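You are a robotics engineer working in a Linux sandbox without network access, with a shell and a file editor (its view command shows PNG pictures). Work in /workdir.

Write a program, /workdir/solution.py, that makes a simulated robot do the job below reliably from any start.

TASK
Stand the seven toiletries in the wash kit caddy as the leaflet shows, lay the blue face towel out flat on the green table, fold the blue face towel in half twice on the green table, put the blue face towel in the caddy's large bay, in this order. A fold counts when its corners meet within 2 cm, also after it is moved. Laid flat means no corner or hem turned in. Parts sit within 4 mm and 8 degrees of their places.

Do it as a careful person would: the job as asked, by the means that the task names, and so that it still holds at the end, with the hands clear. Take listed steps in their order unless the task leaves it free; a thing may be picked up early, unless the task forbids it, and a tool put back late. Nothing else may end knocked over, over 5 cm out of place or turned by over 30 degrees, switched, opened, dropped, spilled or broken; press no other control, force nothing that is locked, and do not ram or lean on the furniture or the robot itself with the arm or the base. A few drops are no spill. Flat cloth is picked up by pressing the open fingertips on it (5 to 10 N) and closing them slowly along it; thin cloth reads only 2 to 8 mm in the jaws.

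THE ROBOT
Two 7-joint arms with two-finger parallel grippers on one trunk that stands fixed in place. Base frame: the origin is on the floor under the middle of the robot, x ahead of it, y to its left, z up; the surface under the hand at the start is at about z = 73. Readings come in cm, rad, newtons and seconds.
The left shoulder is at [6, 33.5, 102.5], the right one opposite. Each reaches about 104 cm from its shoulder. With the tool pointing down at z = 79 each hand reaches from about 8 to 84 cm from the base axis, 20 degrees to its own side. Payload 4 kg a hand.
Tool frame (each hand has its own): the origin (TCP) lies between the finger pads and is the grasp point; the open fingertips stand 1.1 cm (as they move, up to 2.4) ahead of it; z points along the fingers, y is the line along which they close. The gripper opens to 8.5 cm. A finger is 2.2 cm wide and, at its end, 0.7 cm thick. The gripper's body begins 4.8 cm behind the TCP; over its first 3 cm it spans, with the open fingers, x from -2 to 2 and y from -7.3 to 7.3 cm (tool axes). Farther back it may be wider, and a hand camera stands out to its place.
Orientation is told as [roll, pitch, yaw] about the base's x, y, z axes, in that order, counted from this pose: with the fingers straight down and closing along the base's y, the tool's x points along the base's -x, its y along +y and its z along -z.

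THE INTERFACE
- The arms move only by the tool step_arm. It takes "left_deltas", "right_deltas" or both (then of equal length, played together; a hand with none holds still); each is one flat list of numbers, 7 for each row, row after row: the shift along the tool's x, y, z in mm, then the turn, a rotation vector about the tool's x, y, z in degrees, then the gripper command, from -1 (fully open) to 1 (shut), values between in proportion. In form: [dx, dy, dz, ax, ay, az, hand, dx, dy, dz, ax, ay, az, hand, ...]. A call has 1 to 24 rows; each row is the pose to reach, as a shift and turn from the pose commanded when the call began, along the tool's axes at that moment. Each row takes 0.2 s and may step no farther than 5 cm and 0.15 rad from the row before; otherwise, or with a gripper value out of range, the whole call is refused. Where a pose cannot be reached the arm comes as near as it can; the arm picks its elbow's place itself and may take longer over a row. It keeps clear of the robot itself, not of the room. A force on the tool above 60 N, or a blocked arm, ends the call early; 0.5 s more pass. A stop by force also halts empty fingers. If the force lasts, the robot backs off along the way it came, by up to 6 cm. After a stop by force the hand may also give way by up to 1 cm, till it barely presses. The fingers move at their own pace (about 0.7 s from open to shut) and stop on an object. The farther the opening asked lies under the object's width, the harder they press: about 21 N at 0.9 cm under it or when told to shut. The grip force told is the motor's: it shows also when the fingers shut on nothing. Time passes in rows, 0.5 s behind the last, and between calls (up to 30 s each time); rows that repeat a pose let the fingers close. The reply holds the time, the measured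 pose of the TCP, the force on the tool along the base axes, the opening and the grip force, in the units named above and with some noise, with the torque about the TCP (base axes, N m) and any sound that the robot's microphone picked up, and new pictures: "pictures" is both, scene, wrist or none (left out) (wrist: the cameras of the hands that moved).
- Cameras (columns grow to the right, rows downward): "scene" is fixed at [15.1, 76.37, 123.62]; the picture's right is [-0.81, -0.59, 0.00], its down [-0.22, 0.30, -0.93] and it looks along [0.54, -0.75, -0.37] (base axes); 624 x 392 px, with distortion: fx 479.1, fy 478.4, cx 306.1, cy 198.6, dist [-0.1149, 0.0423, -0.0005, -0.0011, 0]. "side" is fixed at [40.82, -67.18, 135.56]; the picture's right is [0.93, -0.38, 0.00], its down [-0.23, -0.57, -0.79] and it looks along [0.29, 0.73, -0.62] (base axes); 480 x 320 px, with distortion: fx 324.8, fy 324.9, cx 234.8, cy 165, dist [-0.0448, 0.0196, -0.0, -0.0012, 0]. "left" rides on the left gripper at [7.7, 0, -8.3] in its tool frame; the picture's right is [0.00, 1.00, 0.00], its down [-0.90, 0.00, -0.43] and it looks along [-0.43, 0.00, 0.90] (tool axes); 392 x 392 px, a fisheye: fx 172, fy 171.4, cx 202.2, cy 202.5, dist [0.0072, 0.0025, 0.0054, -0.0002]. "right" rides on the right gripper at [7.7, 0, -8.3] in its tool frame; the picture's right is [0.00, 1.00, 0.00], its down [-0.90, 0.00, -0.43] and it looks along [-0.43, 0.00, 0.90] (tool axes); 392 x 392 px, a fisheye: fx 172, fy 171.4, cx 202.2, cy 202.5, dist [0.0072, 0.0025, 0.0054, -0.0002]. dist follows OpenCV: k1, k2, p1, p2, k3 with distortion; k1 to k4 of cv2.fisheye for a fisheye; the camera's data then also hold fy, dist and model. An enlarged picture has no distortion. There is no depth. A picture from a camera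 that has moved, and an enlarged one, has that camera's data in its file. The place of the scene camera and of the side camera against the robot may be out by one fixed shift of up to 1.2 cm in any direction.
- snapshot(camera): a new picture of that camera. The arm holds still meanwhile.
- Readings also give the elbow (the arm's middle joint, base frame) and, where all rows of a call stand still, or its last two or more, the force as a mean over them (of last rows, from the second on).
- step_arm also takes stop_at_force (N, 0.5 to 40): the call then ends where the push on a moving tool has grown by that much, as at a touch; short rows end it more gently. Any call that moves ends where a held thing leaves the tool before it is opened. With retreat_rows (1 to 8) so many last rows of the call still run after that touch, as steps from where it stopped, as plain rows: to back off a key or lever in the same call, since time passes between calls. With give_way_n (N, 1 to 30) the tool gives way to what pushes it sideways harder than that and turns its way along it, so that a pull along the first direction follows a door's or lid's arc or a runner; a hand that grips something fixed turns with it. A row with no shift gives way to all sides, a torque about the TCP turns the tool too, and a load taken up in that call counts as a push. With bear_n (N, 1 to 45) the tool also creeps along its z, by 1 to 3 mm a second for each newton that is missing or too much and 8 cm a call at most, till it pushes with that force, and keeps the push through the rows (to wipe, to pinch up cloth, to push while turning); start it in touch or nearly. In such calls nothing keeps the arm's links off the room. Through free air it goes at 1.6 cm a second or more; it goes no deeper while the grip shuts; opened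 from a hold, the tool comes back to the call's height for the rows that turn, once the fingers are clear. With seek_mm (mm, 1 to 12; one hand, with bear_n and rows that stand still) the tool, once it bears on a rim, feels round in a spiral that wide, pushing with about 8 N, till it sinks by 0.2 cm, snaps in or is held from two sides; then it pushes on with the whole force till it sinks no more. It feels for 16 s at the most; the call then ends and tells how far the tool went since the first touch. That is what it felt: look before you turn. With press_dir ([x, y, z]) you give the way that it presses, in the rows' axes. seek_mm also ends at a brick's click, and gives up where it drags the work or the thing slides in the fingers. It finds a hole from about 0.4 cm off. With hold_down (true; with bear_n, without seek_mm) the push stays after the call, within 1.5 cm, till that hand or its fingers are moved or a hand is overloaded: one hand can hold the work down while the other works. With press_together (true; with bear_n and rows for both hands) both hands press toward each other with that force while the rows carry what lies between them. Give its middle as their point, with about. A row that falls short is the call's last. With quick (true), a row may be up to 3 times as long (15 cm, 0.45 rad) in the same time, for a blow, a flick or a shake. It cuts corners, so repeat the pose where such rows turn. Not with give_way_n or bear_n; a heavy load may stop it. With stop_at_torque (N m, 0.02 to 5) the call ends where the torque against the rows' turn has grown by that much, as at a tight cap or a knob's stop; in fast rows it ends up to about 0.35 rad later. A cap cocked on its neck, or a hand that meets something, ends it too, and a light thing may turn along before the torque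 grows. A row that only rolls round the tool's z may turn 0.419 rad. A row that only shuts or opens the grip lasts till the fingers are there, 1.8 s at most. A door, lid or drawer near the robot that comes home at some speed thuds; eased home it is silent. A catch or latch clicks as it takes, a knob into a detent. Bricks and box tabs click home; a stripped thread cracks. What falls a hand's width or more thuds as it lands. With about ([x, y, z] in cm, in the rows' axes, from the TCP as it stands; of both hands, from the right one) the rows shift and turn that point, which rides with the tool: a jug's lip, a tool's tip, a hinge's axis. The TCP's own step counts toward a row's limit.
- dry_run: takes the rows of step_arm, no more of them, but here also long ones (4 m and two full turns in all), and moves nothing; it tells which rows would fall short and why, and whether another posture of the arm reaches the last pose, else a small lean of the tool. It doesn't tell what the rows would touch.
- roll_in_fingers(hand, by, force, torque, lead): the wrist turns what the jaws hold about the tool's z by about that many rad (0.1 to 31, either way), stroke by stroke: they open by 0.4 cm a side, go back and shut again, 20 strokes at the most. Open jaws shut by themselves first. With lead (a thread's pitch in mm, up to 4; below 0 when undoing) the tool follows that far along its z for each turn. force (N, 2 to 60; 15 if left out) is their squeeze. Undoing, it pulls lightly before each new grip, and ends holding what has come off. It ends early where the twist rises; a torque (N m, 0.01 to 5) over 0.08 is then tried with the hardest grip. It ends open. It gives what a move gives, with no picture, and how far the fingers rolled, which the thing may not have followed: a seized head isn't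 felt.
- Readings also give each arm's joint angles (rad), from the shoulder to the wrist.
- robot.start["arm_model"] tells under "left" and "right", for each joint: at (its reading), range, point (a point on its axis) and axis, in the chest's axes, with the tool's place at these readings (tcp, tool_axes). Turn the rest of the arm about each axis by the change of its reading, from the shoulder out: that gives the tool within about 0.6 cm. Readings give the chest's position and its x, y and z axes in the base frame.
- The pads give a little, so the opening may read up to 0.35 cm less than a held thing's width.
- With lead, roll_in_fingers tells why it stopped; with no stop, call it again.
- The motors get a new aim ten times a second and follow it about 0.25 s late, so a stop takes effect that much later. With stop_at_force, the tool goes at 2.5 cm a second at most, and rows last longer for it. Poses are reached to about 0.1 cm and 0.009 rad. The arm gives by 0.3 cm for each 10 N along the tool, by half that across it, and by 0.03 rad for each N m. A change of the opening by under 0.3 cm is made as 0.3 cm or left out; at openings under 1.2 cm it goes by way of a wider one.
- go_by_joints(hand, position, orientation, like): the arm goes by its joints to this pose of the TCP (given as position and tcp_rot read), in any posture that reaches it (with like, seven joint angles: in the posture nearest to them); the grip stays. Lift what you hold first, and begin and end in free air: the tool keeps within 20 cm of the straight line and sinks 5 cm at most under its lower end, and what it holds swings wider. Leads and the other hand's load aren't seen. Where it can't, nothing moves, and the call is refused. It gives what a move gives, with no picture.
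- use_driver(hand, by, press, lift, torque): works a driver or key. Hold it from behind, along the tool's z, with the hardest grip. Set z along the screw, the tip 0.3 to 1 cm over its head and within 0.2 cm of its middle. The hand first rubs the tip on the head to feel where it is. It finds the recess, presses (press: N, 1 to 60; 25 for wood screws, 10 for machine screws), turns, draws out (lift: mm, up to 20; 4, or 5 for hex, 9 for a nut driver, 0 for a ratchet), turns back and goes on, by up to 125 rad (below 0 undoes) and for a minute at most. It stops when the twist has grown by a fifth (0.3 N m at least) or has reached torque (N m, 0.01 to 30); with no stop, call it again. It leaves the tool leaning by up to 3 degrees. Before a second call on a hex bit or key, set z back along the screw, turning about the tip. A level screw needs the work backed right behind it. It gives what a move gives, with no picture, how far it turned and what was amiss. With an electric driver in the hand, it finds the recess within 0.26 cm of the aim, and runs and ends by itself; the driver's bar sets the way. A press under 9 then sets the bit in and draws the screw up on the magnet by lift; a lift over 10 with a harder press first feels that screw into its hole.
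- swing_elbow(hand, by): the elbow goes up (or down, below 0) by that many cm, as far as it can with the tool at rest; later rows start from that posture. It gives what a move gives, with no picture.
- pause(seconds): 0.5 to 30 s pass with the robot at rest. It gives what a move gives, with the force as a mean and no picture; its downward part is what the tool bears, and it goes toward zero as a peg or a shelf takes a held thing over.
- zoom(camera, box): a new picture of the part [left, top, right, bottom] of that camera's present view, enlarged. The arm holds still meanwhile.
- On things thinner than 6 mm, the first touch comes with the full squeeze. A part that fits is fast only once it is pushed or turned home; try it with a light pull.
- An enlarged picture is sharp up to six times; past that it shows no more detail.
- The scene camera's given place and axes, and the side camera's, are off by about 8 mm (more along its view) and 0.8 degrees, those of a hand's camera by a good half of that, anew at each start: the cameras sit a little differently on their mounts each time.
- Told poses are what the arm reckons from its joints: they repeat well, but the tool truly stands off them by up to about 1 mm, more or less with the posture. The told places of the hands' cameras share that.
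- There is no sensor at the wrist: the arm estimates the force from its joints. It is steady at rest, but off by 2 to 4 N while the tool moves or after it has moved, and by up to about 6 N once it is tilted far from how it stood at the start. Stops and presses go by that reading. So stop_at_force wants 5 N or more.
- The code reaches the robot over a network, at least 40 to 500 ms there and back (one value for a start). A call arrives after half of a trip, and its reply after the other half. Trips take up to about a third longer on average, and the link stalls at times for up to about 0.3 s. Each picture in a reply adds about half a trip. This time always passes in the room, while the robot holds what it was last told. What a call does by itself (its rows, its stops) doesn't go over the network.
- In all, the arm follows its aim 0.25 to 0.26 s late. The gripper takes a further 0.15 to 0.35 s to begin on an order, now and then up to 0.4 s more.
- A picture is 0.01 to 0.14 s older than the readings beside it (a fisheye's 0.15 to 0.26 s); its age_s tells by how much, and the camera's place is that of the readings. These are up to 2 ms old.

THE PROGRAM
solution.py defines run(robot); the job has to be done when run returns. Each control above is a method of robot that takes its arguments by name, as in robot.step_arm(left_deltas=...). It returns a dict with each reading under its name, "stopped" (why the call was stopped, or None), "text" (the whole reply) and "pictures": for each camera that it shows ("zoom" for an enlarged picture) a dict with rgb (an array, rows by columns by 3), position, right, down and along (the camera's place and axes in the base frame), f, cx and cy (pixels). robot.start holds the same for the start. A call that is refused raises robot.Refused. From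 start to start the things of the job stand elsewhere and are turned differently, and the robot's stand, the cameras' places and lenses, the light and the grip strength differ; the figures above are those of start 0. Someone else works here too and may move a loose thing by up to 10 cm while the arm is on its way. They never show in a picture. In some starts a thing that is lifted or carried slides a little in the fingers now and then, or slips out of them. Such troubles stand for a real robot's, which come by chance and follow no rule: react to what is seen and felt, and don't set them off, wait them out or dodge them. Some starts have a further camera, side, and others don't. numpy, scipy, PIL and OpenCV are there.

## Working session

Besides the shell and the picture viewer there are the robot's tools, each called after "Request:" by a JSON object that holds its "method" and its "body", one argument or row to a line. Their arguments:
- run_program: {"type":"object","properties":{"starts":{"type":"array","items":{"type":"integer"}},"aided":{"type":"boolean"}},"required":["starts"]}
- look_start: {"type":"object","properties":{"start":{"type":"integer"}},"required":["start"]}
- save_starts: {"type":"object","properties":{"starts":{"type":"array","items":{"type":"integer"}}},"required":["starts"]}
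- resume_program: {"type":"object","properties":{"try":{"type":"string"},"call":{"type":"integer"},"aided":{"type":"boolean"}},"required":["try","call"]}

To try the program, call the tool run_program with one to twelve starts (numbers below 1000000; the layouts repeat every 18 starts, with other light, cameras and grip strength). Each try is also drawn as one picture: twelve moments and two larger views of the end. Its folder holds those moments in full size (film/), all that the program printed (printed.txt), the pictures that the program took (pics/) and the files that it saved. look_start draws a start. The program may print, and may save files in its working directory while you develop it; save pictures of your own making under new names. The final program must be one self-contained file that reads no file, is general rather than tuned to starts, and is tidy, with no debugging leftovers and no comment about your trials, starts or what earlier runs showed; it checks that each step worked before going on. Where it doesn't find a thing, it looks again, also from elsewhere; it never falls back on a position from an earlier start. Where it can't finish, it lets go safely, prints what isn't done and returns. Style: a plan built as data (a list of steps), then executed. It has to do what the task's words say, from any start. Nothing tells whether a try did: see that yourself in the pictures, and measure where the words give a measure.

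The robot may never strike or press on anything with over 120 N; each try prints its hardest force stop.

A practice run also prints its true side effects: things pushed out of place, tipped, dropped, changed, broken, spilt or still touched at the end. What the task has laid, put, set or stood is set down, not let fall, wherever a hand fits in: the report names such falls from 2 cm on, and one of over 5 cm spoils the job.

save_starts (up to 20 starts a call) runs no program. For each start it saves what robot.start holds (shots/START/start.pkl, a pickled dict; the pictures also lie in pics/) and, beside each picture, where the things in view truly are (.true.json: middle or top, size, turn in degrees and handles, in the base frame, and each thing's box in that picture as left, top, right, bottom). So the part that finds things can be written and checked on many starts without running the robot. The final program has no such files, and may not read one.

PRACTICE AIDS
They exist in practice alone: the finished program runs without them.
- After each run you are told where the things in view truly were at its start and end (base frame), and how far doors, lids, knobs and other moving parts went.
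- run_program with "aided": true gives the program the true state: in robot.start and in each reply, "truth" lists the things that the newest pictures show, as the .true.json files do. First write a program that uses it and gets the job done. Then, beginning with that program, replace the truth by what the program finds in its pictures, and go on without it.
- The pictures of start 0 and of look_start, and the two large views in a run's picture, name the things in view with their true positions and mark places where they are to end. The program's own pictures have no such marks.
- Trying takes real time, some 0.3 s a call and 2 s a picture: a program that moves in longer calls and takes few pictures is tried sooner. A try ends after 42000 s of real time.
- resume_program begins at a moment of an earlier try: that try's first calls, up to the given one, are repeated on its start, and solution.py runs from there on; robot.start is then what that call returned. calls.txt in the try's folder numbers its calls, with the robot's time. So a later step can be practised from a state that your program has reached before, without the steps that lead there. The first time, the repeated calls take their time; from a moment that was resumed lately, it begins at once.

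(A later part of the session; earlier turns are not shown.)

```bash
cd /workdir && for s in 234 236 240; do echo == $s; grep -E "(INJECT|PRINT|LYING|low |across|lay |stowed|way round|fit_fallen|fit_lying|STOP|SOUND)" runs/015_start$s/log.txt | cut -c1-150 | awk '/INJECT/{f=1} f' | uniq | head -36; done;  for s in 239 242 244; do echo == $s; grep -E "(INJECT|PRINT|LYING|low |across|lay |stowed|way round|fit_fallen|fit_lying|STOP|SOUND)" runs/015_start$s/log.txt | cut -c1-150 | awk '/INJECT/{f++} f>1' | uniq | head -22; done
```

```text
== 234
INJECT mouthwash bottle wall
PRINT stand the mouthwash bottle in the caddy: the mouthwash bottle slipped out of the fingers
fit_fallen mouthwash bottle [ 78.16 -31.39  74.61] [-0.03 -1.    0.01] 0.298
LYING mouthwash bottle err [-0.17 -0.04  0.05] at [ 78.3 -32.3  74.6] yaw -92 {'yaw': 179.0, 'tilt': 90}
low -9.43934345045993 [ 78.07 -34.24  76.1    0.96  -0.03  -1.6 ] [ 78.13 -32.24  79.2    0.61  -0.02  -4.74]
across 1.310832998538828 [ 78.01 -35.97  75.81   0.78  -0.03  -4.74]
PRINT stand the mouthwash bottle in the caddy: a hand did not reach its place
fit_fallen mouthwash bottle [ 78.16 -31.35  74.72] [-0.02 -1.    0.06] 0.554
LYING mouthwash bottle err [-0.15 -0.    0.05] at [ 78.3 -32.3  74.6] yaw -91 {'yaw': 179.0, 'tilt': 90}
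low -10.103387908035529 [ 78.11 -34.2   76.1    0.96  -0.02  -1.59] [ 78.15 -32.2   79.2    0.61  -0.01  -4.73]
across 1.2344564045332267 [ 78.08 -35.93  75.81   0.78  -0.01  -4.73]
PRINT stand the mouthwash bottle in the caddy: a hand did not reach its place
fit_fallen mouthwash bottle [ 78.15 -31.38  74.7 ] [-0.02 -1.    0.05] 0.547
LYING mouthwash bottle err [-0.16 -0.02  0.05] at [ 78.3 -32.3  74.6] yaw -91 {'yaw': 179.0, 'tilt': 90}
low -10.071433834846175 [ 78.1  -34.22  76.1    0.96  -0.02  -1.59] [ 78.14 -32.22  79.2    0.61  -0.01  -4.73]
across 1.2576760755986083 [ 78.07 -35.96  75.81   0.78  -0.01  -4.73]
PRINT stand the mouthwash bottle in the caddy: a hand did not reach its place
fit_fallen mouthwash bottle [ 78.16 -31.35  74.72] [-0.02 -1.    0.06] 0.539
LYING mouthwash bottle err [-0.16 -0.    0.05] at [ 78.3 -32.3  74.6] yaw -91 {'yaw': 179.0, 'tilt': 90}
low -9.795716722398168 [ 78.09 -34.2   76.1    0.96  -0.02  -1.59] [ 78.14 -32.2   79.2    0.61  -0.01  -4.74]
across 1.254405102427469 [ 78.05 -35.93  75.81   0.78  -0.02  -4.74]
PRINT stand the mouthwash bottle in the caddy: a hand did not reach its place
fit_fallen mouthwash bottle [ 78.17 -31.36  74.78] [-0.02 -1.    0.09] 0.533
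LYING mouthwash bottle err [-0.15 -0.01  0.05] at [ 78.3 -32.3  74.6] yaw -91 {'yaw': 179.0, 'tilt': 90}
low -9.994063322903685 [ 78.11 -34.21  76.1    0.96  -0.02  -1.59] [ 78.15 -32.21  79.2    0.61  -0.01  -4.73]
across 1.2511730079877976 [ 78.08 -35.94  75.81   0.78  -0.02  -4.73]
PRINT stand the mouthwash bottle in the caddy: a hand did not reach its place
fit_fallen mouthwash bottle [ 78.16 -31.35  74.72] [-0.02 -1.    0.06] 0.532
LYING mouthwash bottle err [-0.16  0.01  0.05] at [ 78.3 -32.3  74.6] yaw -91 {'yaw': 179.0, 'tilt': 90}
low -9.906403202599435 [ 78.1  -34.19  76.1    0.96  -0.02  -1.59] [ 78.14 -32.19  79.2    0.61  -0.01  -4.73]
across 1.2406885497677302 [ 78.06 -35.93  75.81   0.78  -0.02  -4.73]
PRINT stand the mouthwash bottle in the caddy: a hand did not reach its place
#276 516s step lower<insert<attempt<execute R[ 61.33 -23.8   78.71][ 0  0 90] F[0 0 2] w2.35 g20 q[ 0.1  0.9 -0.2  1.4  0.2  0.9 -1.9] STOP stopped in
#279 520s step rise<go<look_down_on<is_stowed<attempt<execute R[ 61.31 -23.75  90.58][ 0  0 90] F[1 0 2] w3.07 g0 q[ 0.1  0.7 -0.2  1.3  0.1  1.2 -1.8
#280 521s step go<look_down_on<is_stowed<attempt<execute R[ 61.5  -16.2   90.54][ 0  0 90] F[0 1 2] w3.07 g0 q[ 0.2  0.8 -0.2  1.2  0.2  1.2 -2. ]
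#282 522s zoom look_down_on<is_stowed<attempt<execute
== 236
INJECT lotion bottle bay
PRINT stand the lotion bottle in the caddy: the lotion bottle slipped out of the fingers
fit_fallen lotion bottle [ 66.08 -15.44  76.08] [ 0.01 -0.03  1.  ] 0.796
#198 338s step lower<insert<attempt<execute R[ 50.66 -22.94  78.74][ 0  0 91] F[0 1 1] w2.38 g18 q[ 0.   0.7 -0.3  1.8  0.3  0.7 -2.1] STOP stopped in
#201 342s step rise<go<look_down_on<is_stowed<attempt<execute R[ 50.72 -22.94  90.48][ 0  0 92] F[0 1 1] w3.13 g0 q[-0.   0.5 -0.4  1.7  0.2  1.  -2. 
#202 343s step go<look_down_on<is_stowed<attempt<execute R[ 50.65 -15.32  90.38][ 0  0 91] F[1 1 1] w3.13 g0 q[ 0.1  0.6 -0.4  1.6  0.2  1.  -2.1]
#204 344s zoom look_down_on<is_stowed<attempt<execute
stowed lotion bottle True
#230 390s step lower<insert<attempt<execute R[ 45.24 -10.66  77.86][0 0 1] F[-1  1  0] w5.0 g20 q[-0.1  1.  -1.   1.8  1.   1.   1.8] STOP stopped in 
#233 394s step rise<go<look_down_on<is_stowed<attempt<execute R[ 45.26 -10.7   90.5 ][0 0 1] F[0 1 0] w5.69 g0 q[-0.2  0.8 -1.2  1.7  0.8  1.2  2. ]
#234 395s step go<look_down_on<is_stowed<attempt<execute R[ 52.91 -10.48  90.4 ][0 0 1] F[0 1 2] w5.69 g0 q[-0.1  0.9 -1.1  1.4  0.8  1.3  2.1]
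#236 397s zoom look_down_on<is_stowed<attempt<execute
stowed soap box True
INJECT talc box edge
PRINT stand the talc box in the caddy: the talc box slipped out of the fingers
fit_lying talc box 0 [ 48.75 -18.67   1.55] [2.64 0.85 0.96 0.83]
fit_lying talc box 1 [ 53.07 -14.35   1.65] [2.78 0.9  1.   0.88]
fit_lying talc box 0 [ 51.77 -13.97   1.7 ] [2.52 0.89 0.83 0.8 ]
fit_lying talc box 1 [ 52.61 -13.97   1.6 ] [2.66 0.9  0.96 0.79]
way round [0.01 0.06]
LYING talc box err [-2.69  8.73  0.8 ] at [ 55.3 -22.7  76.5] yaw 92 {'yaw': 91.0, 'tilt': 72}
low 0.0 [ 52.56 -12.17  76.1   -0.96  -0.03  -4.68] [ 52.62 -14.17  79.    -0.61  -0.02  -1.54]
across 0.0 [ 52.61 -13.97  78.11   0.     0.    -1.54]
PRINT stand the talc box in the caddy: there is no room to take the talc box
fit_lying talc box 0 [ 47.99 -20.03   0.1 ] [2.84 0.95 0.98 0.91]
fit_lying talc box 1 [ 48.47 -18.23   1.6 ] [2.87 0.95 0.99 0.93]
fit_lying talc box 0 [ 48.13 -18.81   1.55] [2.65 0.94 0.8  0.92]
fit_lying talc box 1 [ 48.01 -18.93   1.6 ] [2.77 0.98 0.83 0.96]
way round [-0.06  0.05]
LYING talc box err [-7.29  3.77  0.8 ] at [ 55.3 -22.7  76.5] yaw 92 {'yaw': 91.0, 'tilt': 72}
low 0.0 [ 47.96 -17.13  76.1   -0.96  -0.03  -4.68] [ 48.02 -19.13  79.    -0.61  -0.02  -1.54]
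across 0.0 [ 48.01 -18.93  78.11   0.     0.    -1.54]
PRINT stand the talc box in the caddy: there is no room to take the talc box
fit_lying talc box 0 [ 45.79 -21.87   1.55] [2.76 0.92 1.   0.84]
fit_lying talc box 1 [ 54.91 -22.47   1.4 ] [2.89 0.96 1.   0.93]
fit_lying talc box 0 [ 55.53 -22.33   1.55] [2.49 0.88 0.82 0.79]
== 240
INJECT soap box wall
PRINT stand the soap box in the caddy: the soap box slipped out of the fingers
fit_fallen soap box [ 70.58 -25.58  74.35] [-1.   -0.03  0.01] 0.286
way round [0.69 0.06]
LYING soap box err [0.08 0.02 0.  ] at [ 70.5 -25.6  74.5] yaw 2 {'yaw': -89.0, 'tilt': 90}
low -33.2830826689252 [ 72.18 -25.54  76.1   -0.03   0.96   0.03] [ 70.18 -25.59  78.6   -0.02   0.61  -3.11]
across 0.0 [ 70.58 -25.58  75.82   0.     0.    -3.11]
fit_fallen soap box [ 70.58 -25.74  74.35] [ 1.   -0.    0.03] 0.365
way round [0.27 0.62]
LYING soap box err [-0.02  0.06  0.  ] at [ 70.6 -25.8  74.5] yaw 0 {'yaw': -89.0, 'tilt': 90}
low -33.142425862148386 [ 72.18 -25.75  76.1    0.     0.96  -0.  ] [ 70.18 -25.74  78.6    0.     0.61  -3.15]
across 0.0 [ 70.58 -25.74  75.82   0.     0.    -3.15]
fit_fallen soap box [ 70.62 -25.97  74.36] [-1.    0.01 -0.01] 0.349
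way round [0.6  0.25]
LYING soap box err [0.02 0.03 0.  ] at [ 70.6 -26.   74.5] yaw 0 {'yaw': -89.0, 'tilt': 90}
low -33.187405842234966 [ 72.22 -25.98  76.1    0.01   0.96  -0.01] [ 70.22 -25.96  78.6    0.     0.61  -3.15]
across 0.0 [ 70.62 -25.97  75.82   0.     0.    -3.15]
fit_fallen soap box [ 70.64 -26.08  74.33] [ 1. -0.  0.] 0.372
way round [0.26 0.57]
LYING soap box err [0.04 0.02 0.  ] at [ 70.6 -26.1  74.5] yaw 0 {'yaw': -90.0, 'tilt': 90}
low -33.222439579470944 [ 72.24 -26.09  76.1    0.     0.96  -0.  ] [ 70.24 -26.08  78.6    0.     0.61  -3.14]
across 0.0 [ 70.64 -26.08  75.82   0.     0.    -3.14]
fit_fallen soap box [ 70.67 -26.37  74.4 ] [ 1.   -0.02  0.02] 0.363
way round [0.26 0.58]
LYING soap box err [-0.03  0.03  0.  ] at [ 70.7 -26.4  74.5] yaw -1 {'yaw': -91.0, 'tilt': 90}
low -33.136513956575584 [ 72.27 -26.4   76.1    0.02   0.96  -0.02] [ 70.27 -26.36  78.6    0.01   0.61  -3.16]
across 0.0 [ 70.67 -26.37  75.82   0.     0.    -3.16]
fit_fallen soap box [ 70.69 -26.45  74.4 ] [ 1.   -0.02  0.01] 0.389
way round [0.24 0.56]
LYING soap box err [-0.01  0.05  0.  ] at [ 70.7 -26.5  74.5] yaw -1 {'yaw': -91.0, 'tilt': 90}
low -33.16484715198338 [ 72.29 -26.49  76.1    0.02   0.96  -0.02] [ 70.29 -26.44  78.6    0.01   0.61  -3.17]
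across 0.0 [ 70.69 -26.45  75.82   0.     0.    -3.17]
PRINT stand the soap box in the caddy: the soap box could not be set upright
fit_fallen soap box [ 70.72 -26.67  74.34] [ 1.   -0.03  0.02] 0.376
way round [0.26 0.59]
LYING soap box err [0.02 0.03 0.  ] at [ 70.7 -26.7  74.5] yaw -2 {'yaw': -91.0, 'tilt': 90}
== 239
INJECT soap box wall
PRINT stand the soap box in the caddy: the soap box slipped out of the fingers
fit_fallen soap box [ 60.81 -44.25  75.5 ] [-0.28  0.96  0.  ] 0.59
way round [0.13 0.12]
LYING soap box err [ 0.01 -0.05  0.  ] at [ 60.8 -44.2  75.5] yaw -73 {'yaw': -130.0, 'tilt': 90}
low 0.2435110742393145 [ 61.26 -45.79  76.1    0.92   0.27  -1.28] [ 60.7  -43.87  78.6    0.59   0.17  -4.42]
across 1.0216706035826628 [ 61.09 -45.21  76.31   0.     0.    -4.42]
lay (np.float64(-0.03189219400404042), array([ 59.  , -29.52,  76.73,  -0.  ,  -0.  ,  -4.74]))
#679 1050s step lower<set_down<lay_in_bay<move_to_bay<set_upright<attempt<ex R[ 59.04 -29.54  80.29][ 0  0 88] F[-1 -2  0] w2.21 g26 q[-0.   0.8 -0.1 
fit_fallen soap box [ 59.25 -28.48  75.59] [ 0.03  1.   -0.  ] 0.594
way round [0.11 0.02]
LYING soap box err [0.15 0.02 0.  ] at [ 59.1 -28.5  75.9] yaw -92 {'yaw': -159.0, 'tilt': 90}
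low 0.0 [ 59.2  -30.08  76.1    0.96  -0.03  -1.61] [ 59.27 -28.08  78.6    0.61  -0.02  -4.75]
across 0.0 [ 59.25 -28.48  76.71   0.     0.    -1.61]
PRINT stand the soap box in the caddy: there is no room to take the soap box
fit_fallen soap box [ 59.2  -28.49  75.59] [-0.03 -1.    0.  ] 0.669
way round [0.02 0.1 ]
LYING soap box err [0.1  0.01 0.  ] at [ 59.1 -28.5  75.9] yaw -92 {'yaw': -159.0, 'tilt': 90}
low 0.0 [ 59.15 -30.09  76.1    0.96  -0.03  -1.61] [ 59.21 -28.09  78.6    0.61  -0.02  -4.75]
across 0.0 [ 59.2  -28.49  76.71   0.     0.    -1.61]
PRINT stand the soap box in the caddy: there is no room to take the soap box
fit_fallen soap box [ 59.21 -28.49  75.59] [-0.03 -1.    0.  ] 0.619
== 242
INJECT soap box bay
#735 1334s step grip<drop_now<carry<insert<attempt<execute R[ 62.98 -24.95  87.37][26 -7 -4] F[1 2 0] w6.48 g0 q[-0.5  0.9 -0.8  1.5  0.2  0.8  3. ] S
PRINT stand the soap box in the caddy: the soap box slipped out of the fingers
fit_fallen soap box [ 59.67 -24.74  74.4 ] [-0.82 -0.57  0.05] 0.464
way round [-0.01  0.98]
LYING soap box err [ 0.07 -0.04  0.  ] at [ 59.6 -24.7  74.5] yaw -145 {'yaw': 125.0, 'tilt': 90}
low 0.0 [ 58.36 -25.65  76.1    0.55  -0.79  -2.54] [ 60.   -24.51  78.6    0.35  -0.5   -5.68]
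across 0.0 [ 59.67 -24.74  75.82   0.     0.    -2.54]
PRINT stand the soap box in the caddy: there is no room to take the soap box
fit_fallen soap box [ 59.67 -24.72  74.43] [ 0.82  0.57 -0.03] 0.474
way round [ 0.99 -0.1 ]
LYING soap box err [ 0.07 -0.02  0.  ] at [ 59.6 -24.7  74.5] yaw -145 {'yaw': 125.0, 'tilt': 90}
low 0.0 [ 58.36 -25.63  76.1    0.55  -0.79  -2.54] [ 60.   -24.49  78.6    0.35  -0.5   -5.68]
across 0.0 [ 59.67 -24.72  75.82   0.     0.    -2.54]
PRINT stand the soap box in the caddy: there is no room to take the soap box
fit_fallen soap box [ 59.66 -24.7   74.35] [ 0.83  0.56 -0.02] 0.47
way round [ 0.98 -0.1 ]
LYING soap box err [ 0.06 -0.    0.  ] at [ 59.6 -24.7  74.5] yaw -146 {'yaw': 125.0, 'tilt': 90}
low 0.0 [ 58.33 -25.6   76.1    0.54  -0.8   -2.55] [ 59.99 -24.48  78.6    0.34  -0.51  -5.69]
across 0.0 [ 59.66 -24.7   75.82   0.     0.    -2.55]
PRINT stand the soap box in the caddy: there is no room to take the soap box
fit_fallen soap box [ 59.67 -24.69  74.39] [-0.82 -0.57  0.03] 0.452
== 244
INJECT talc box bay
PRINT stand the talc box in the caddy: the talc box slipped out of the fingers
PRINT stand the talc box in the caddy: the talc box has moved
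fit_lying talc box 0 [ 65.15 -22.08   2.55] [2.82 0.93 0.98 0.9 ]
fit_lying talc box 1 [ 65.63 -21.36   2.5 ] [2.85 0.95 0.99 0.91]
fit_lying talc box 0 [ 65.17 -21.94   2.4 ] [2.82 0.92 1.   0.9 ]
fit_lying talc box 1 [ 65.65 -21.34   2.55] [2.86 0.95 1.   0.91]
way round [-0.   0.1]
LYING talc box err [ 0.35  0.66 -0.6 ] at [ 65.3 -22.   75.9] yaw 146 {'yaw': -122.0, 'tilt': 107}
low 0.0 [ 64.15 -20.34  76.1   -0.54  -0.8   -3.73] [ 65.81 -21.45  79.    -0.34  -0.51  -0.59]
across 1.1336117873100071 [ 63.99 -20.23  76.11   0.     0.    -3.73]
#711 1137s step take<move_to_bay<set_upright<attempt<execute R[ 64.02 -20.23  78.62][  0   0 146] F[-1  0  2] w4.0 g1 q[ 0.1  0.9 -0.2  1.2  0.2  1.  
PRINT stand the talc box in the caddy: the fingers did not get round the talc box
PRINT stand the talc box in the caddy: the talc box has moved
fit_lying talc box 0 [ 65.13 -22.07   2.55] [2.8  0.93 0.99 0.88]
fit_lying talc box 1 [ 65.73 -21.47   2.45] [2.79 0.93 0.99 0.87]
fit_lying talc box 0 [ 65.15 -21.93   2.4 ] [2.81 0.92 1.   0.89]
fit_lying talc box 1 [ 65.63 -21.33   2.55] [2.84 0.94 1.   0.9 ]
way round [-0.   0.1]
LYING talc box err [ 0.23  0.77 -0.6 ] at [ 65.4 -22.1  75.9] yaw 146 {'yaw': -122.0, 'tilt': 107}
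low 0.0 [ 64.14 -20.33  76.1   -0.54  -0.8   -3.73] [ 65.8  -21.45  79.    -0.34  -0.51  -0.59]
across 1.1452983739278169 [ 63.97 -20.22  76.11   0.     0.    -3.73]
```

```bash
cd /workdir && grep -A60 "INJECT soap" runs/015_start240/log.txt | grep -E "draw_clear|LYING" | cut -c1-200 | head -14; grep -A90 "INJECT shampoo" runs/015_start242/log.txt | grep -E "draw_clear|LYING" | cut -c1-200 | head -24; grep -h -E "DRAG|drag" runs/014_start*/log.txt | cut -c1-200 | head -20
```

```text
LYING soap box err [0.08 0.02 0.  ] at [ 70.5 -25.6  74.5] yaw 2 {'yaw': -89.0, 'tilt': 90}
#206 329s step rise<go<draw_clear<move_to_bay<set_upright<attempt<execute R[ 67.   -23.79  95.08][  0   0 -90] F[ 1  0 -2] w5.7 g0 q[-0.1  0.9 -0.7  0.9  0.5  1.5  1.2]
#207 339s go_b swing<go<draw_clear<move_to_bay<set_upright<attempt<execute R[ 70.57 -24.81  94.96][ 0  0 92] F[ 1  0 -2] w5.7 g0 q[ 0.   1.  -0.3  0.7  0.2  1.5 -1.8]
#208 340s step go<draw_clear<move_to_bay<set_upright<attempt<execute R[ 70.52 -24.73  89.99][ 0  0 92] F[ 0  0 -1] w1.47 g0 q[ 0.   1.  -0.3  0.8  0.2  1.4 -1.8]
#209 342s step draw_clear<move_to_bay<set_upright<attempt<execute R[ 70.52 -24.83  80.13][ 0  0 92] F[0 0 0] w1.47 g0 q[ 0.   1.1 -0.3  0.9  0.3  1.2 -1.8]
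#210 344s step draw_clear<move_to_bay<set_upright<attempt<execute R[ 70.59 -24.81  78.03][ 0  0 92] F[-1  1  0] w1.47 g0 q[ 0.   1.1 -0.3  0.9  0.3  1.1 -1.8]
#211 344s step draw_clear<move_to_bay<set_upright<attempt<execute R[ 70.69 -24.82  78.01][ 0  0 92] F[0 0 4] w1.47 g0 q[ 0.   1.1 -0.3  0.9  0.3  1.1 -1.8]
#212 347s step draw_clear<move_to_bay<set_upright<attempt<execute R[ 70.84 -27.8   78.02][ 0  0 92] F[-1  4  3] w1.47 g0 q[-0.   1.1 -0.3  1.   0.3  1.1 -1.8]
#213 349s step draw_clear<move_to_bay<set_upright<attempt<execute R[ 70.66 -27.95  87.51][ 0  0 92] F[ 0  2 -3] w1.47 g0 q[-0.   1.  -0.3  0.9  0.2  1.3 -1.7]
LYING soap box err [-0.02  0.06  0.  ] at [ 70.6 -25.8  74.5] yaw 0 {'yaw': -89.0, 'tilt': 90}
#230 375s step rise<go<draw_clear<move_to_bay<set_upright<attempt<execute R[ 70.51 -24.24  94.91][  0   0 -90] F[ 0  1 -1] w1.47 g0 q[ 0.   1.  -0.4  0.7  0.3  1.5  1.3]
#231 386s go_b swing<go<draw_clear<move_to_bay<set_upright<attempt<execute R[ 70.6  -24.98  95.04][ 0  0 90] F[0 0 0] w1.47 g0 q[ 0.   0.9 -0.3  0.7  0.3  1.5 -1.8]
#232 386s step go<draw_clear<move_to_bay<set_upright<attempt<execute R[ 70.54 -24.87  90.02][ 0  0 90] F[ 1 -1 -2] w1.47 g0 q[ 0.   1.  -0.3  0.8  0.3  1.4 -1.8]
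#233 388s step draw_clear<move_to_bay<set_upright<attempt<execute R[ 70.55 -24.99  79.98][ 0  0 89] F[1 1 0] w1.47 g0 q[ 0.   1.1 -0.3  0.9  0.3  1.2 -1.8]
LYING shampoo bottle err [0.13 0.01 0.04] at [ 57.9 -18.2  75.9] yaw -14 {'yaw': 60.0, 'tilt': 110}
#104 218s step rise<go<draw_clear<move_to_bay<set_upright<attempt<execute R[ 56.08 -16.06  93.01][  0   0 -90] F[ 1 -1  0] w3.56 g0 q[ 0.1  0.6 -0.4  1.4  0.2  1.2  1.1]
#105 219s step rise<go<draw_clear<move_to_bay<set_upright<attempt<execute R[ 56.01 -16.08  94.98][  0   0 -90] F[ 1  0 -1] w3.56 g0 q[ 0.1  0.6 -0.4  1.3  0.2  1.2  1.1]
#106 230s go_b swing<go<draw_clear<move_to_bay<set_upright<attempt<execute R[ 57.86 -18.98  95.01][ 0  0 76] F[2 0 0] w3.56 g0 q[ 0.1  0.6 -0.2  1.3  0.2  1.2 -2.2]
#107 232s step go<draw_clear<move_to_bay<set_upright<attempt<execute R[ 57.82 -18.96  93.08][ 0  0 76] F[1 1 1] w1.56 g0 q[ 0.1  0.6 -0.2  1.3  0.2  1.2 -2.2]
#108 233s step draw_clear<move_to_bay<set_upright<attempt<execute R[ 57.83 -19.01  83.21][ 0  0 76] F[ 2 -1  2] w1.56 g0 q[ 0.1  0.8 -0.2  1.5  0.2  0.9 -2.2]
#109 235s step draw_clear<move_to_bay<set_upright<attempt<execute R[ 57.83 -18.98  81.2 ][ 0  0 76] F[ 1 -1  0] w1.56 g0 q[ 0.1  0.8 -0.2  1.5  0.2  0.9 -2.2]
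#110 236s step draw_clear<move_to_bay<set_upright<attempt<execute R[ 57.86 -18.98  80.79][ 0  0 76] F[1 0 2] w1.56 g0 q[ 0.1  0.8 -0.2  1.5  0.2  0.9 -2.2]
#111 240s step draw_clear<move_to_bay<set_upright<attempt<execute R[ 58.61 -15.92  79.67][ 0  0 76] F[1 1 0] w1.56 g0 q[ 0.2  0.9 -0.2  1.4  0.2  0.9 -2.3]
#112 242s step draw_clear<move_to_bay<set_upright<attempt<execute R[ 58.57 -15.84  89.64][ 0  0 76] F[ 2  0 -2] w1.56 g0 q[ 0.2  0.7 -0.2  1.3  0.1  1.1 -2.2]
LYING shampoo bottle err [ 0.04  0.   -0.1 ] at [ 58.1 -18.3  75.9] yaw -19 {'yaw': 75.0, 'tilt': 110}
#129 273s step rise<go<draw_clear<move_to_bay<set_upright<attempt<execute R[ 58.02 -16.98  95.05][  0   0 -90] F[ 1  0 -1] w1.56 g0 q[ 0.1  0.7 -0.3  1.3  0.2  1.2  1.1]
#130 284s go_b swing<go<draw_clear<move_to_bay<set_upright<attempt<execute R[ 58.39 -17.49  94.97][ 0  0 71] F[-1  1  0] w1.56 g0 q[ 0.2  0.7 -0.2  1.3  0.2  1.2 -2.3]
#131 285s step go<draw_clear<move_to_bay<set_upright<attempt<execute R[ 58.39 -17.59  92.92][ 0  0 71] F[0 0 1] w1.56 g0 q[ 0.2  0.7 -0.2  1.3  0.2  1.2 -2.3]
#132 287s step draw_clear<move_to_bay<set_upright<attempt<execute R[ 58.39 -17.58  82.85][ 0  0 71] F[1 0 2] w1.56 g0 q[ 0.2  0.8 -0.2  1.4  0.2  0.9 -2.3]
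#133 289s step draw_clear<move_to_bay<set_upright<attempt<execute R[ 58.44 -17.57  80.99][ 0  0 71] F[0 0 1] w1.56 g0 q[ 0.2  0.8 -0.2  1.4  0.2  0.9 -2.3]
#134 290s step draw_clear<move_to_bay<set_upright<attempt<execute R[ 58.46 -17.57  80.73][ 0  0 71] F[ 0 -1  1] w1.56 g0 q[ 0.2  0.8 -0.2  1.4  0.2  0.9 -2.3]
#135 293s step draw_clear<move_to_bay<set_upright<attempt<execute R[ 57.59 -20.67  80.18][ 0  0 71] F[ 2 -1  5] w1.52 g0 q[ 0.1  0.8 -0.2  1.5  0.2  0.8 -2.3]
#136 295s step draw_clear<move_to_bay<set_upright<attempt<execute R[ 57.46 -20.57  89.84][ 0  0 71] F[ 1  3 -2] w1.56 g0 q[ 0.1  0.7 -0.2  1.4  0.2  1.1 -2.3]
LYING shampoo bottle err [ 0.13 -0.01  0.05] at [ 57.7 -19.3  75.9] yaw -19 {'yaw': 56.0, 'tilt': 111}
#153 327s step rise<go<draw_clear<move_to_bay<set_upright<attempt<execute R[ 58.06 -16.95  93.03][  0   0 -90] F[2 1 0] w1.56 g0 q[ 0.1  0.7 -0.3  1.3  0.2  1.2  1.1]
#154 328s step rise<go<draw_clear<move_to_bay<set_upright<attempt<execute R[ 58.   -16.98  94.97][  0   0 -90] F[ 1 -1  0] w1.56 g0 q[ 0.1  0.7 -0.3  1.3  0.2  1.2  1.1]
#155 339s go_b swing<go<draw_clear<move_to_bay<set_upright<attempt<execute R[ 58.08 -18.61  95.05][ 0  0 72] F[ 2  0 -2] w1.56 g0 q[ 0.1  0.6 -0.2  1.3  0.1  1.2 -2.3]
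#156 340s step go<draw_clear<move_to_bay<set_upright<attempt<execute R[ 58.13 -18.55  93.19][ 0  0 71] F[1 0 0] w1.56 g0 q[ 0.1  0.7 -0.2  1.3  0.1  1.2 -2.3]
DRAG (-1, 0)
#553 899s step go<drag<lies_in_bay<attempt<execute R[ 67.78 -29.06  88.9 ][   0   -1 -180] F[ 2  0 -1] w0.0 g33 q[ 0.1  0.9  0.1  1.  -0.1  1.3  0. ]
#554 901s step drag<lies_in_bay<attempt<execute R[ 67.78 -29.11  79.8 ][  0   1 180] F[ 2 -1  1] w0.0 g34 q[ 0.1  1.   0.1  1.1 -0.1  1.   0. ]
#555 902s step drag<lies_in_bay<attempt<execute R[ 67.66 -29.03  78.06][   0    0 -180] F[ 2 -1  0] w0.0 g34 q[ 0.1  1.   0.1  1.1 -0.1  1.   0. ]
#556 904s step drag<lies_in_bay<attempt<execute R[ 67.72 -29.06  77.25][   0    0 -180] F[ 2 -2  4] w0.0 g34 q[ 0.1  1.   0.1  1.1 -0.1  1.   0. ]
#557 905s step drag<lies_in_bay<attempt<execute R[ 67.71 -29.09  77.32][   0    0 -180] F[ 2 -1  2] w0.0 g34 q[ 0.1  1.   0.1  1.1 -0.1  1.   0. ]
#558 907s step drag<lies_in_bay<attempt<execute R[ 66.81 -29.11  77.31][   0    0 -180] F[ 3 -1  3] w0.0 g34 q[ 0.1  1.   0.1  1.2 -0.1  1.   0. ]
#559 907s snap towel_log<drag<lies_in_bay<attempt<execute
TOWEL hang drag c2 [ 70.3 -31.6  73.7] d0 [-0.6  0.1  1.2] d1 [-0.7 -0.7  0.4] d3 [-1.2  0.8  1.6] top 77.4 open 0.25 quad [ -0.7  -0.7   0.4  13.6 -13.8  14.1 -13.9   1. ] hands [-35.3   83.6   29.29
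#560 908s step drag<lies_in_bay<attempt<execute R[ 66.79 -29.13  80.35][   0    0 -180] F[ 2 -1  0] w0.0 g33 q[ 0.1  0.9  0.1  1.2 -0.1  1.   0. ]
#561 908s snap towel_log<drag<lies_in_bay<attempt<execute
TOWEL hang drag c2 [ 70.4 -31.6  73.7] d0 [-0.6 -0.1  1.3] d1 [-0.8 -0.8  0.4] d3 [-1.1  0.6  2. ] top 77.6 open 0.25 quad [ -0.8  -0.8   0.3  13.7 -13.9  14.1 -14.    1. ] hands [-35.4   83.6   29.29
#562 910s step drag<lies_in_bay<attempt<execute R[ 66.75 -29.09  88.34][   0    0 -180] F[ 2 -1  1] w2.0 g0 q[ 0.1  0.8  0.1  1.1 -0.1  1.2  0. ]
DRAG (1, 0)
#563 911s step go<drag<lies_in_bay<attempt<execute R[ 67.26 -29.21  88.77][   0    0 -180] F[ 2 -1  1] w0.0 g34 q[ 0.1  0.9  0.1  1.1 -0.1  1.2  0. ]
#564 913s step drag<lies_in_bay<attempt<execute R[ 67.35 -29.15  79.77][  0   0 180] F[ 2 -1  0] w0.0 g34 q[ 0.1  1.   0.1  1.2 -0.1  1.   0. ]
#565 915s step drag<lies_in_bay<attempt<execute R[ 67.2  -29.19  78.16][  0   0 180] F[ 1 -3  0] w0.0 g34 q[ 0.1  1.   0.1  1.2 -0.1  1.   0. ]
#566 916s step drag<lies_in_bay<attempt<execute R[ 67.24 -29.21  77.17][  0   0 180] F[ 1 -2  4] w0.0 g33 q[ 0.1  1.   0.1  1.2 -0.1  1.   0. ]
#567 917s step drag<lies_in_bay<attempt<execute R[ 67.28 -29.2   77.22][   0    0 -180] F[ 1 -1  3] w0.0 g34 q[ 0.1  1.   0.1  1.2 -0.1  1.   0. ]
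#568 919s step drag<lies_in_bay<attempt<execute R[ 68.14 -29.09  77.17][   0    0 -180] F[0 0 2] w0.0 g34 q[ 0.1  1.   0.1  1.1 -0.1  1.   0. ]
```

```bash
cd /workdir && cat dev/ts.py | cut -c1-250; for s in 234 244; do echo == $s; grep -E "(PRINT|TOWEL|ENDS|span|GRIPS|work place|rectangle|STOP)" runs/015_start$s/log.txt | awk '/work place/{f=1} f' | cut -c1-210 | head -30; done
```

```text
# compact towel summary: ts.py runprefix
import sys,glob,re,numpy as np
def nums(s): return [float(x) for x in re.findall(r'-?\d+\.?\d*',s)]
def f(a): return ','.join(f'{x:.1f}' for x in a)
for r in sorted(glob.glob('/workdir/runs/'+sys.argv[1]+'*')):
    s=int(r.split('start')[1]); print(f'== {s} L{s%18}',end=' ')
    for l in open(r+'/log.txt'):
        l=l.strip()
        if l.startswith('ENDS'): n=nums(l); print(f'\n  ends{n[0]:.0f}{n[2]:.0f} e{max(n[1],n[3]):.1f}',end=' ')
        elif l.startswith('GRIPS'): print('g'+'/'.join(map(str,nums(l))),end=' ')
        elif l.startswith('span') and 'None' not in l: print(l[:10],end=' ')
        elif l.startswith('VARIANT'): print(l[8:].replace(' ','='),end=' ')
        elif l.startswith('TOWEL') and 'find_towel' not in l:
            m=re.search(r'c2 \[(.*?)\] d0 \[(.*?)\] d1 \[(.*?)\] d3 \[(.*?)\] top (\S+) open (\S+)',l); c2,d0,d1,d3=[np.array(nums(m[i])) for i in (1,2,3,4)]
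            h='hang' in l or ' p-' in l
            if h and '-h' not in sys.argv: continue
            P=np.array([d0,d1,0*d1,d3]); D=np.linalg.norm(P[:,None]-P[None],axis=2); H=np.linalg.norm(P[:,None,:2]-P[None,:,:2],axis=2)
            if 'fold_away' in l: print(('(' if h else '')+f'F1 L[{f(d0-d3)}] R[{f(d1)}] c3[{f(d3[:2])}]',end=') ' if h else '\n  ')
            elif h or 'fold_across' in l or 'put_in' in l or 'carry' in l: print(('('+l.split()[1] if h else 'F2' if 'across' in l else 'BAY' if 'bay' in l.split()[1] else 'CAR')+f' c2[{f(c2[:2])}] 0[{f(d0)}] 1[{f(d1)}] 3[{f(d3)}] max{H.max():.1f}/{D
            else: print(f'open{m[6]} top{m[5]} c2[{f(c2[:2])}] c3[{f(d3)}] c1[{f(d1[:2])}]',end=' ')
        elif l.startswith('rectangle'): n=nums(l); print(f'r{min(n[:6]):.1f}..{max(n[:6]):.1f}',end=' ')
        elif l.startswith('BAYPOS'): print('pos',f(nums(l)[4:6]),end=' ')
        elif l.startswith(('TROUBLE','NOT OK','Traceback')): print('!!'+l[:70],end=' ')
    print()
== 234
work place [58.5  10.66]
TOWEL  find_towel c2 [74.8  0.6 73.3] d0 [-8.2 14.7  0. ] d1 [-16.2   9.7   2.8] d3 [ 0.9 24.9  0.3] top 78.3 open 0.44 quad [  3.5  20.9 -10.2  20.3 -15.5   5.1   0.    0. ] hands [-10.25  28.88  22.42] [-10.2
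ENDS {'left': (3, 0.13), 'right': (2, 0.13)}
GRIPS [0.67, 0.41]
span 21.72 None
TOWEL  lay_out c2 [71.4 -4.5 73.3] d0 [-24.9  31.3   0.2] d1 [-23.3   3.    0.1] d3 [ 1.1 28.3  0.5] top 76.3 open 0.86 quad [  1.1  28.3 -24.9  31.3 -23.3   3.    0.    0. ] hands [-18.48  32.21  22.36] [-18.5
rectangle [ 0.57 -4.68 -0.37 -1.99  0.27 -3.83] 0.877
PRINT lay the towel out flat: the check failed
ENDS {'left': (0, 1.41), 'right': (1, 0.22)}
#561 1035s step press_on<pinch<lay_out<attempt<execute L[47.54 25.9  79.31][   3    0 -114] F[0 0 4] w4.25 g0 q[ 0.2  0.6 -0.   2.  -0.   0.5 -1.3] R[48.8   0.26 78.26][-3  0 97] F[1 3 2] w4.15 g0 q[ 0.7  0.8  
PRINT lay the towel out flat: something is in the way of the fingers
work place [58.5  11.41]
TOWEL  find_towel c2 [71.4 -4.5 73.3] d0 [-24.9  31.3   0.2] d1 [-23.3   3.    0.1] d3 [ 1.1 28.3  0.5] top 76.3 open 0.86 quad [  1.1  28.3 -24.9  31.3 -23.3   3.    0.    0. ] hands [-17.71  33.52  22.3 ] [-1
ENDS {'left': (3, 0.08), 'right': (2, 0.25)}
GRIPS [0.72, 0.43]
span 21.669999999999998 None
TOWEL  lay_out c2 [70.9 -7.3 73.3] d0 [-24.1  32.    0.2] d1 [-23.6   3.4   0.1] d3 [ 3.5 27.5  0.8] top 75.9 open 0.89 quad [  3.5  27.5 -24.1  32.  -23.6   3.4   0.    0. ] hands [-18.04  35.69  22.48] [-18.0
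TOWEL  lay_out c2 [70.9 -7.3 73.3] d0 [-24.1  32.    0.2] d1 [-23.6   3.4   0.1] d3 [ 3.5 27.5  0.8] top 75.9 open 0.89 quad [  3.5  27.5 -24.1  32.  -23.6   3.4   0.    0. ] hands [-17.16  33.7   22.37] [-17.1
rectangle [-0.16 -3.43 -0.24 -0.16  0.74 -3.05] 0.905
PRINT lay the towel out flat: the check failed
ENDS {'left': (3, 0.2), 'right': (2, 1.16)}
#615 1142s step pinch<lay_out<attempt<execute L[72.66 18.27 75.68][  6   0 165] F[-1  1  2] w0.72 g8 q[ 0.1  1.2 -0.3  0.8  0.2  1.2  0. ] R[69.61 -6.8  75.82][  -5    0 -161] F[0 2 4] w1.15 g24 q[ 0.3  1.2 -0.
GRIPS [0.72, 1.03]
span 23.02 None
TOWEL  lay_out c2 [50.7 35.2 73.7] d0 [-6.5 -8.3  2.9] d1 [  1.9 -21.4  -0.3] d3 [21.2 -6.9  0.6] top 76.8 open 0.46 quad [ 21.1 -10.6   0.    0.   -6.5  -8.3  -7.  -23.4] hands [ 2.12 -6.8  22.12] [  2.19 -40.
TOWEL  lay_out c2 [50.7 35.2 73.7] d0 [-6.5 -8.3  2.9] d1 [  1.9 -21.4  -0.3] d3 [21.2 -6.9  0.6] top 76.8 open 0.46 quad [ 21.1 -10.6   0.    0.   -6.5  -8.3  -7.  -23.4] hands [-1.82  5.36 21.94] [ -1.91 -28.
rectangle [ -4.21 -10.19 -12.21  -5.42 -15.18  -5.05] 0.473
PRINT lay the towel out flat: the check failed
ENDS {'left': (2, 0.15), 'right': (1, 10.18)}
GRIPS [0.29, 0.77]
== 244
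work place [50.5  13.56]
TOWEL  find_towel c2 [48.3  3.9 73.3] d0 [-1.7 15.   0. ] d1 [-12.6   5.9   2. ] d3 [ 8.8 21.4  0. ] top 78.3 open 0.41 quad [ 10.8  18.5  -2.   20.3 -12.6   5.9   0.    0. ] hands [-5.95 28.25 22.38] [-5.88 -5
ENDS {'left': (3, 0.08), 'right': (2, 0.07)}
GRIPS [0.55, 0.59]
#830 1340s step lay_out<attempt<execute L[ 35.93  23.76 106.49][  1   9 180] F[ 0 -7  0] w0.59 g17 q[-0.1 -0.1 -0.4  1.9 -0.   1.2 -0.3] R[ 35.64   3.56 106.61][  -2    9 -180] F[1 6 1] w0.67 g7 q[ 1.1  0.3  0.
span 19.6 stopped in row 6 (right hand): the force on the tool changed by as much as was asked; the commanded pose now lies on the row's line, as far along as the tool got
TOWEL  lay_out c2 [66.1  3.8 73.3] d0 [-29.   27.    0.5] d1 [-28.4  -1.5   0.1] d3 [-1.4 28.   0. ] top 73.9 open 0.99 quad [  0.    0.   -1.4  28.  -29.   27.  -28.4  -1.5] hands [-21.28  26.73  22.32] [-21.2
rectangle [-0.21  0.25 -0.78 -0.4  -0.32 -0.31] 1.006
PRINT lay the towel out flat: the check failed
ENDS {'left': (0, 0.35), 'right': (1, 0.17)}
GRIPS [0.78, 0.48]
span 25.330000000000002 None
TOWEL  lay_out c2 [62.3 -1.9 73.3] d0 [-27.4  29.2   0.4] d1 [-28.5   0.8   0. ] d3 [ 1.3 28.4  0.1] top 73.7 open 1.0 quad [  1.3  28.4 -27.4  29.2 -28.5   0.8   0.    0. ] hands [-17.41  32.41  22.24] [-17.52
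rectangle [-0.37  0.35 -0.36  0.65 -0.08  0.23] 1.016
rectangle [-0.37  0.35 -0.36  0.65 -0.08  0.23] 1.016
GRIPS [0.55, 0.44]
TOWEL hang fold_away c2 [62.9 -1.9 73.3] d0 [-2.4 28.1  1. ] d1 [-3.1 -0.4  1.1] d3 [ 0.7 28.4  0.1] top 75.6 open 0.52 quad [  0.7  28.4 -13.3  28.8 -14.1   0.    0.    0. ] hands [-2.23 26.22  3.41] [-2.96  1
TOWEL  fold_away c2 [63.8 -1.7 73.3] d0 [-0.1 27.7  1.2] d1 [-0.1 -0.7  1.4] d3 [-0.2 28.2  0.2] top 74.9 open 0.51 quad [ -0.1  -0.7  -0.2  28.2 -14.2  28.3 -14.1  -0.6] hands [-15.68  31.33  22.34] [-15.69  -
rectangle [-0.43  0.04 -0.55 -0.17 -0.19 -0.53] 0.993
rectangle [-0.43  0.04 -0.55 -0.17 -0.19 -0.53] 0.993
GRIPS [0.78]
TOWEL hang fold_across c2 [63.8 -1.4 73.3] d0 [-0.1  1.8  5.1] d1 [ 0.  -0.6  1.2] d3 [-1.8  6.3  3. ] top 79.0 open 0.25 quad [  0.   -0.6   0.1  13.8 -14.2  12.7 -14.2  -0.4] hands [-6.17  3.02  4.61] [-21.71
TOWEL  fold_across c2 [63.8 -1.4 73.3] d0 [ 0.2 -1.1  1.3] d1 [ 0.  -0.7  0.6] d3 [0.1 0.  1.9] top 76.3 open 0.26 quad [  0.2  -1.1   0.2  13.7 -14.2  12.6 -14.2  -0.4] hands [-12.73  23.46  22.44] [-12.72 -10
rectangle [-1.94  0.58 -0.64  0.64 -0.44 -0.28] 1.001
PRINT fold the towel in half again: the check failed
rectangle [-16.44   0.28 -15.14   0.34  -9.77  -9.61] 0.495
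rectangle [-16.04 -13.62 -14.74 -13.56 -15.83 -15.67] 0.258
ENDS {'left': (3, 13.34), 'right': (1, 0.45)}
#927 1502s step press_on<pinch<lay_out<attempt<execute L[62.56 10.73 76.05][   7    0 -174] F[ 0 -1  3] w5.03 g1 q[ 0.2  1.  -0.2  1.3  0.1  0.9 -0.5] R[62.55 -0.88 76.32][  -7    1 -179] F[-1  0  3] w5.03 g1 q
GRIPS [1.04, 0.81]
```

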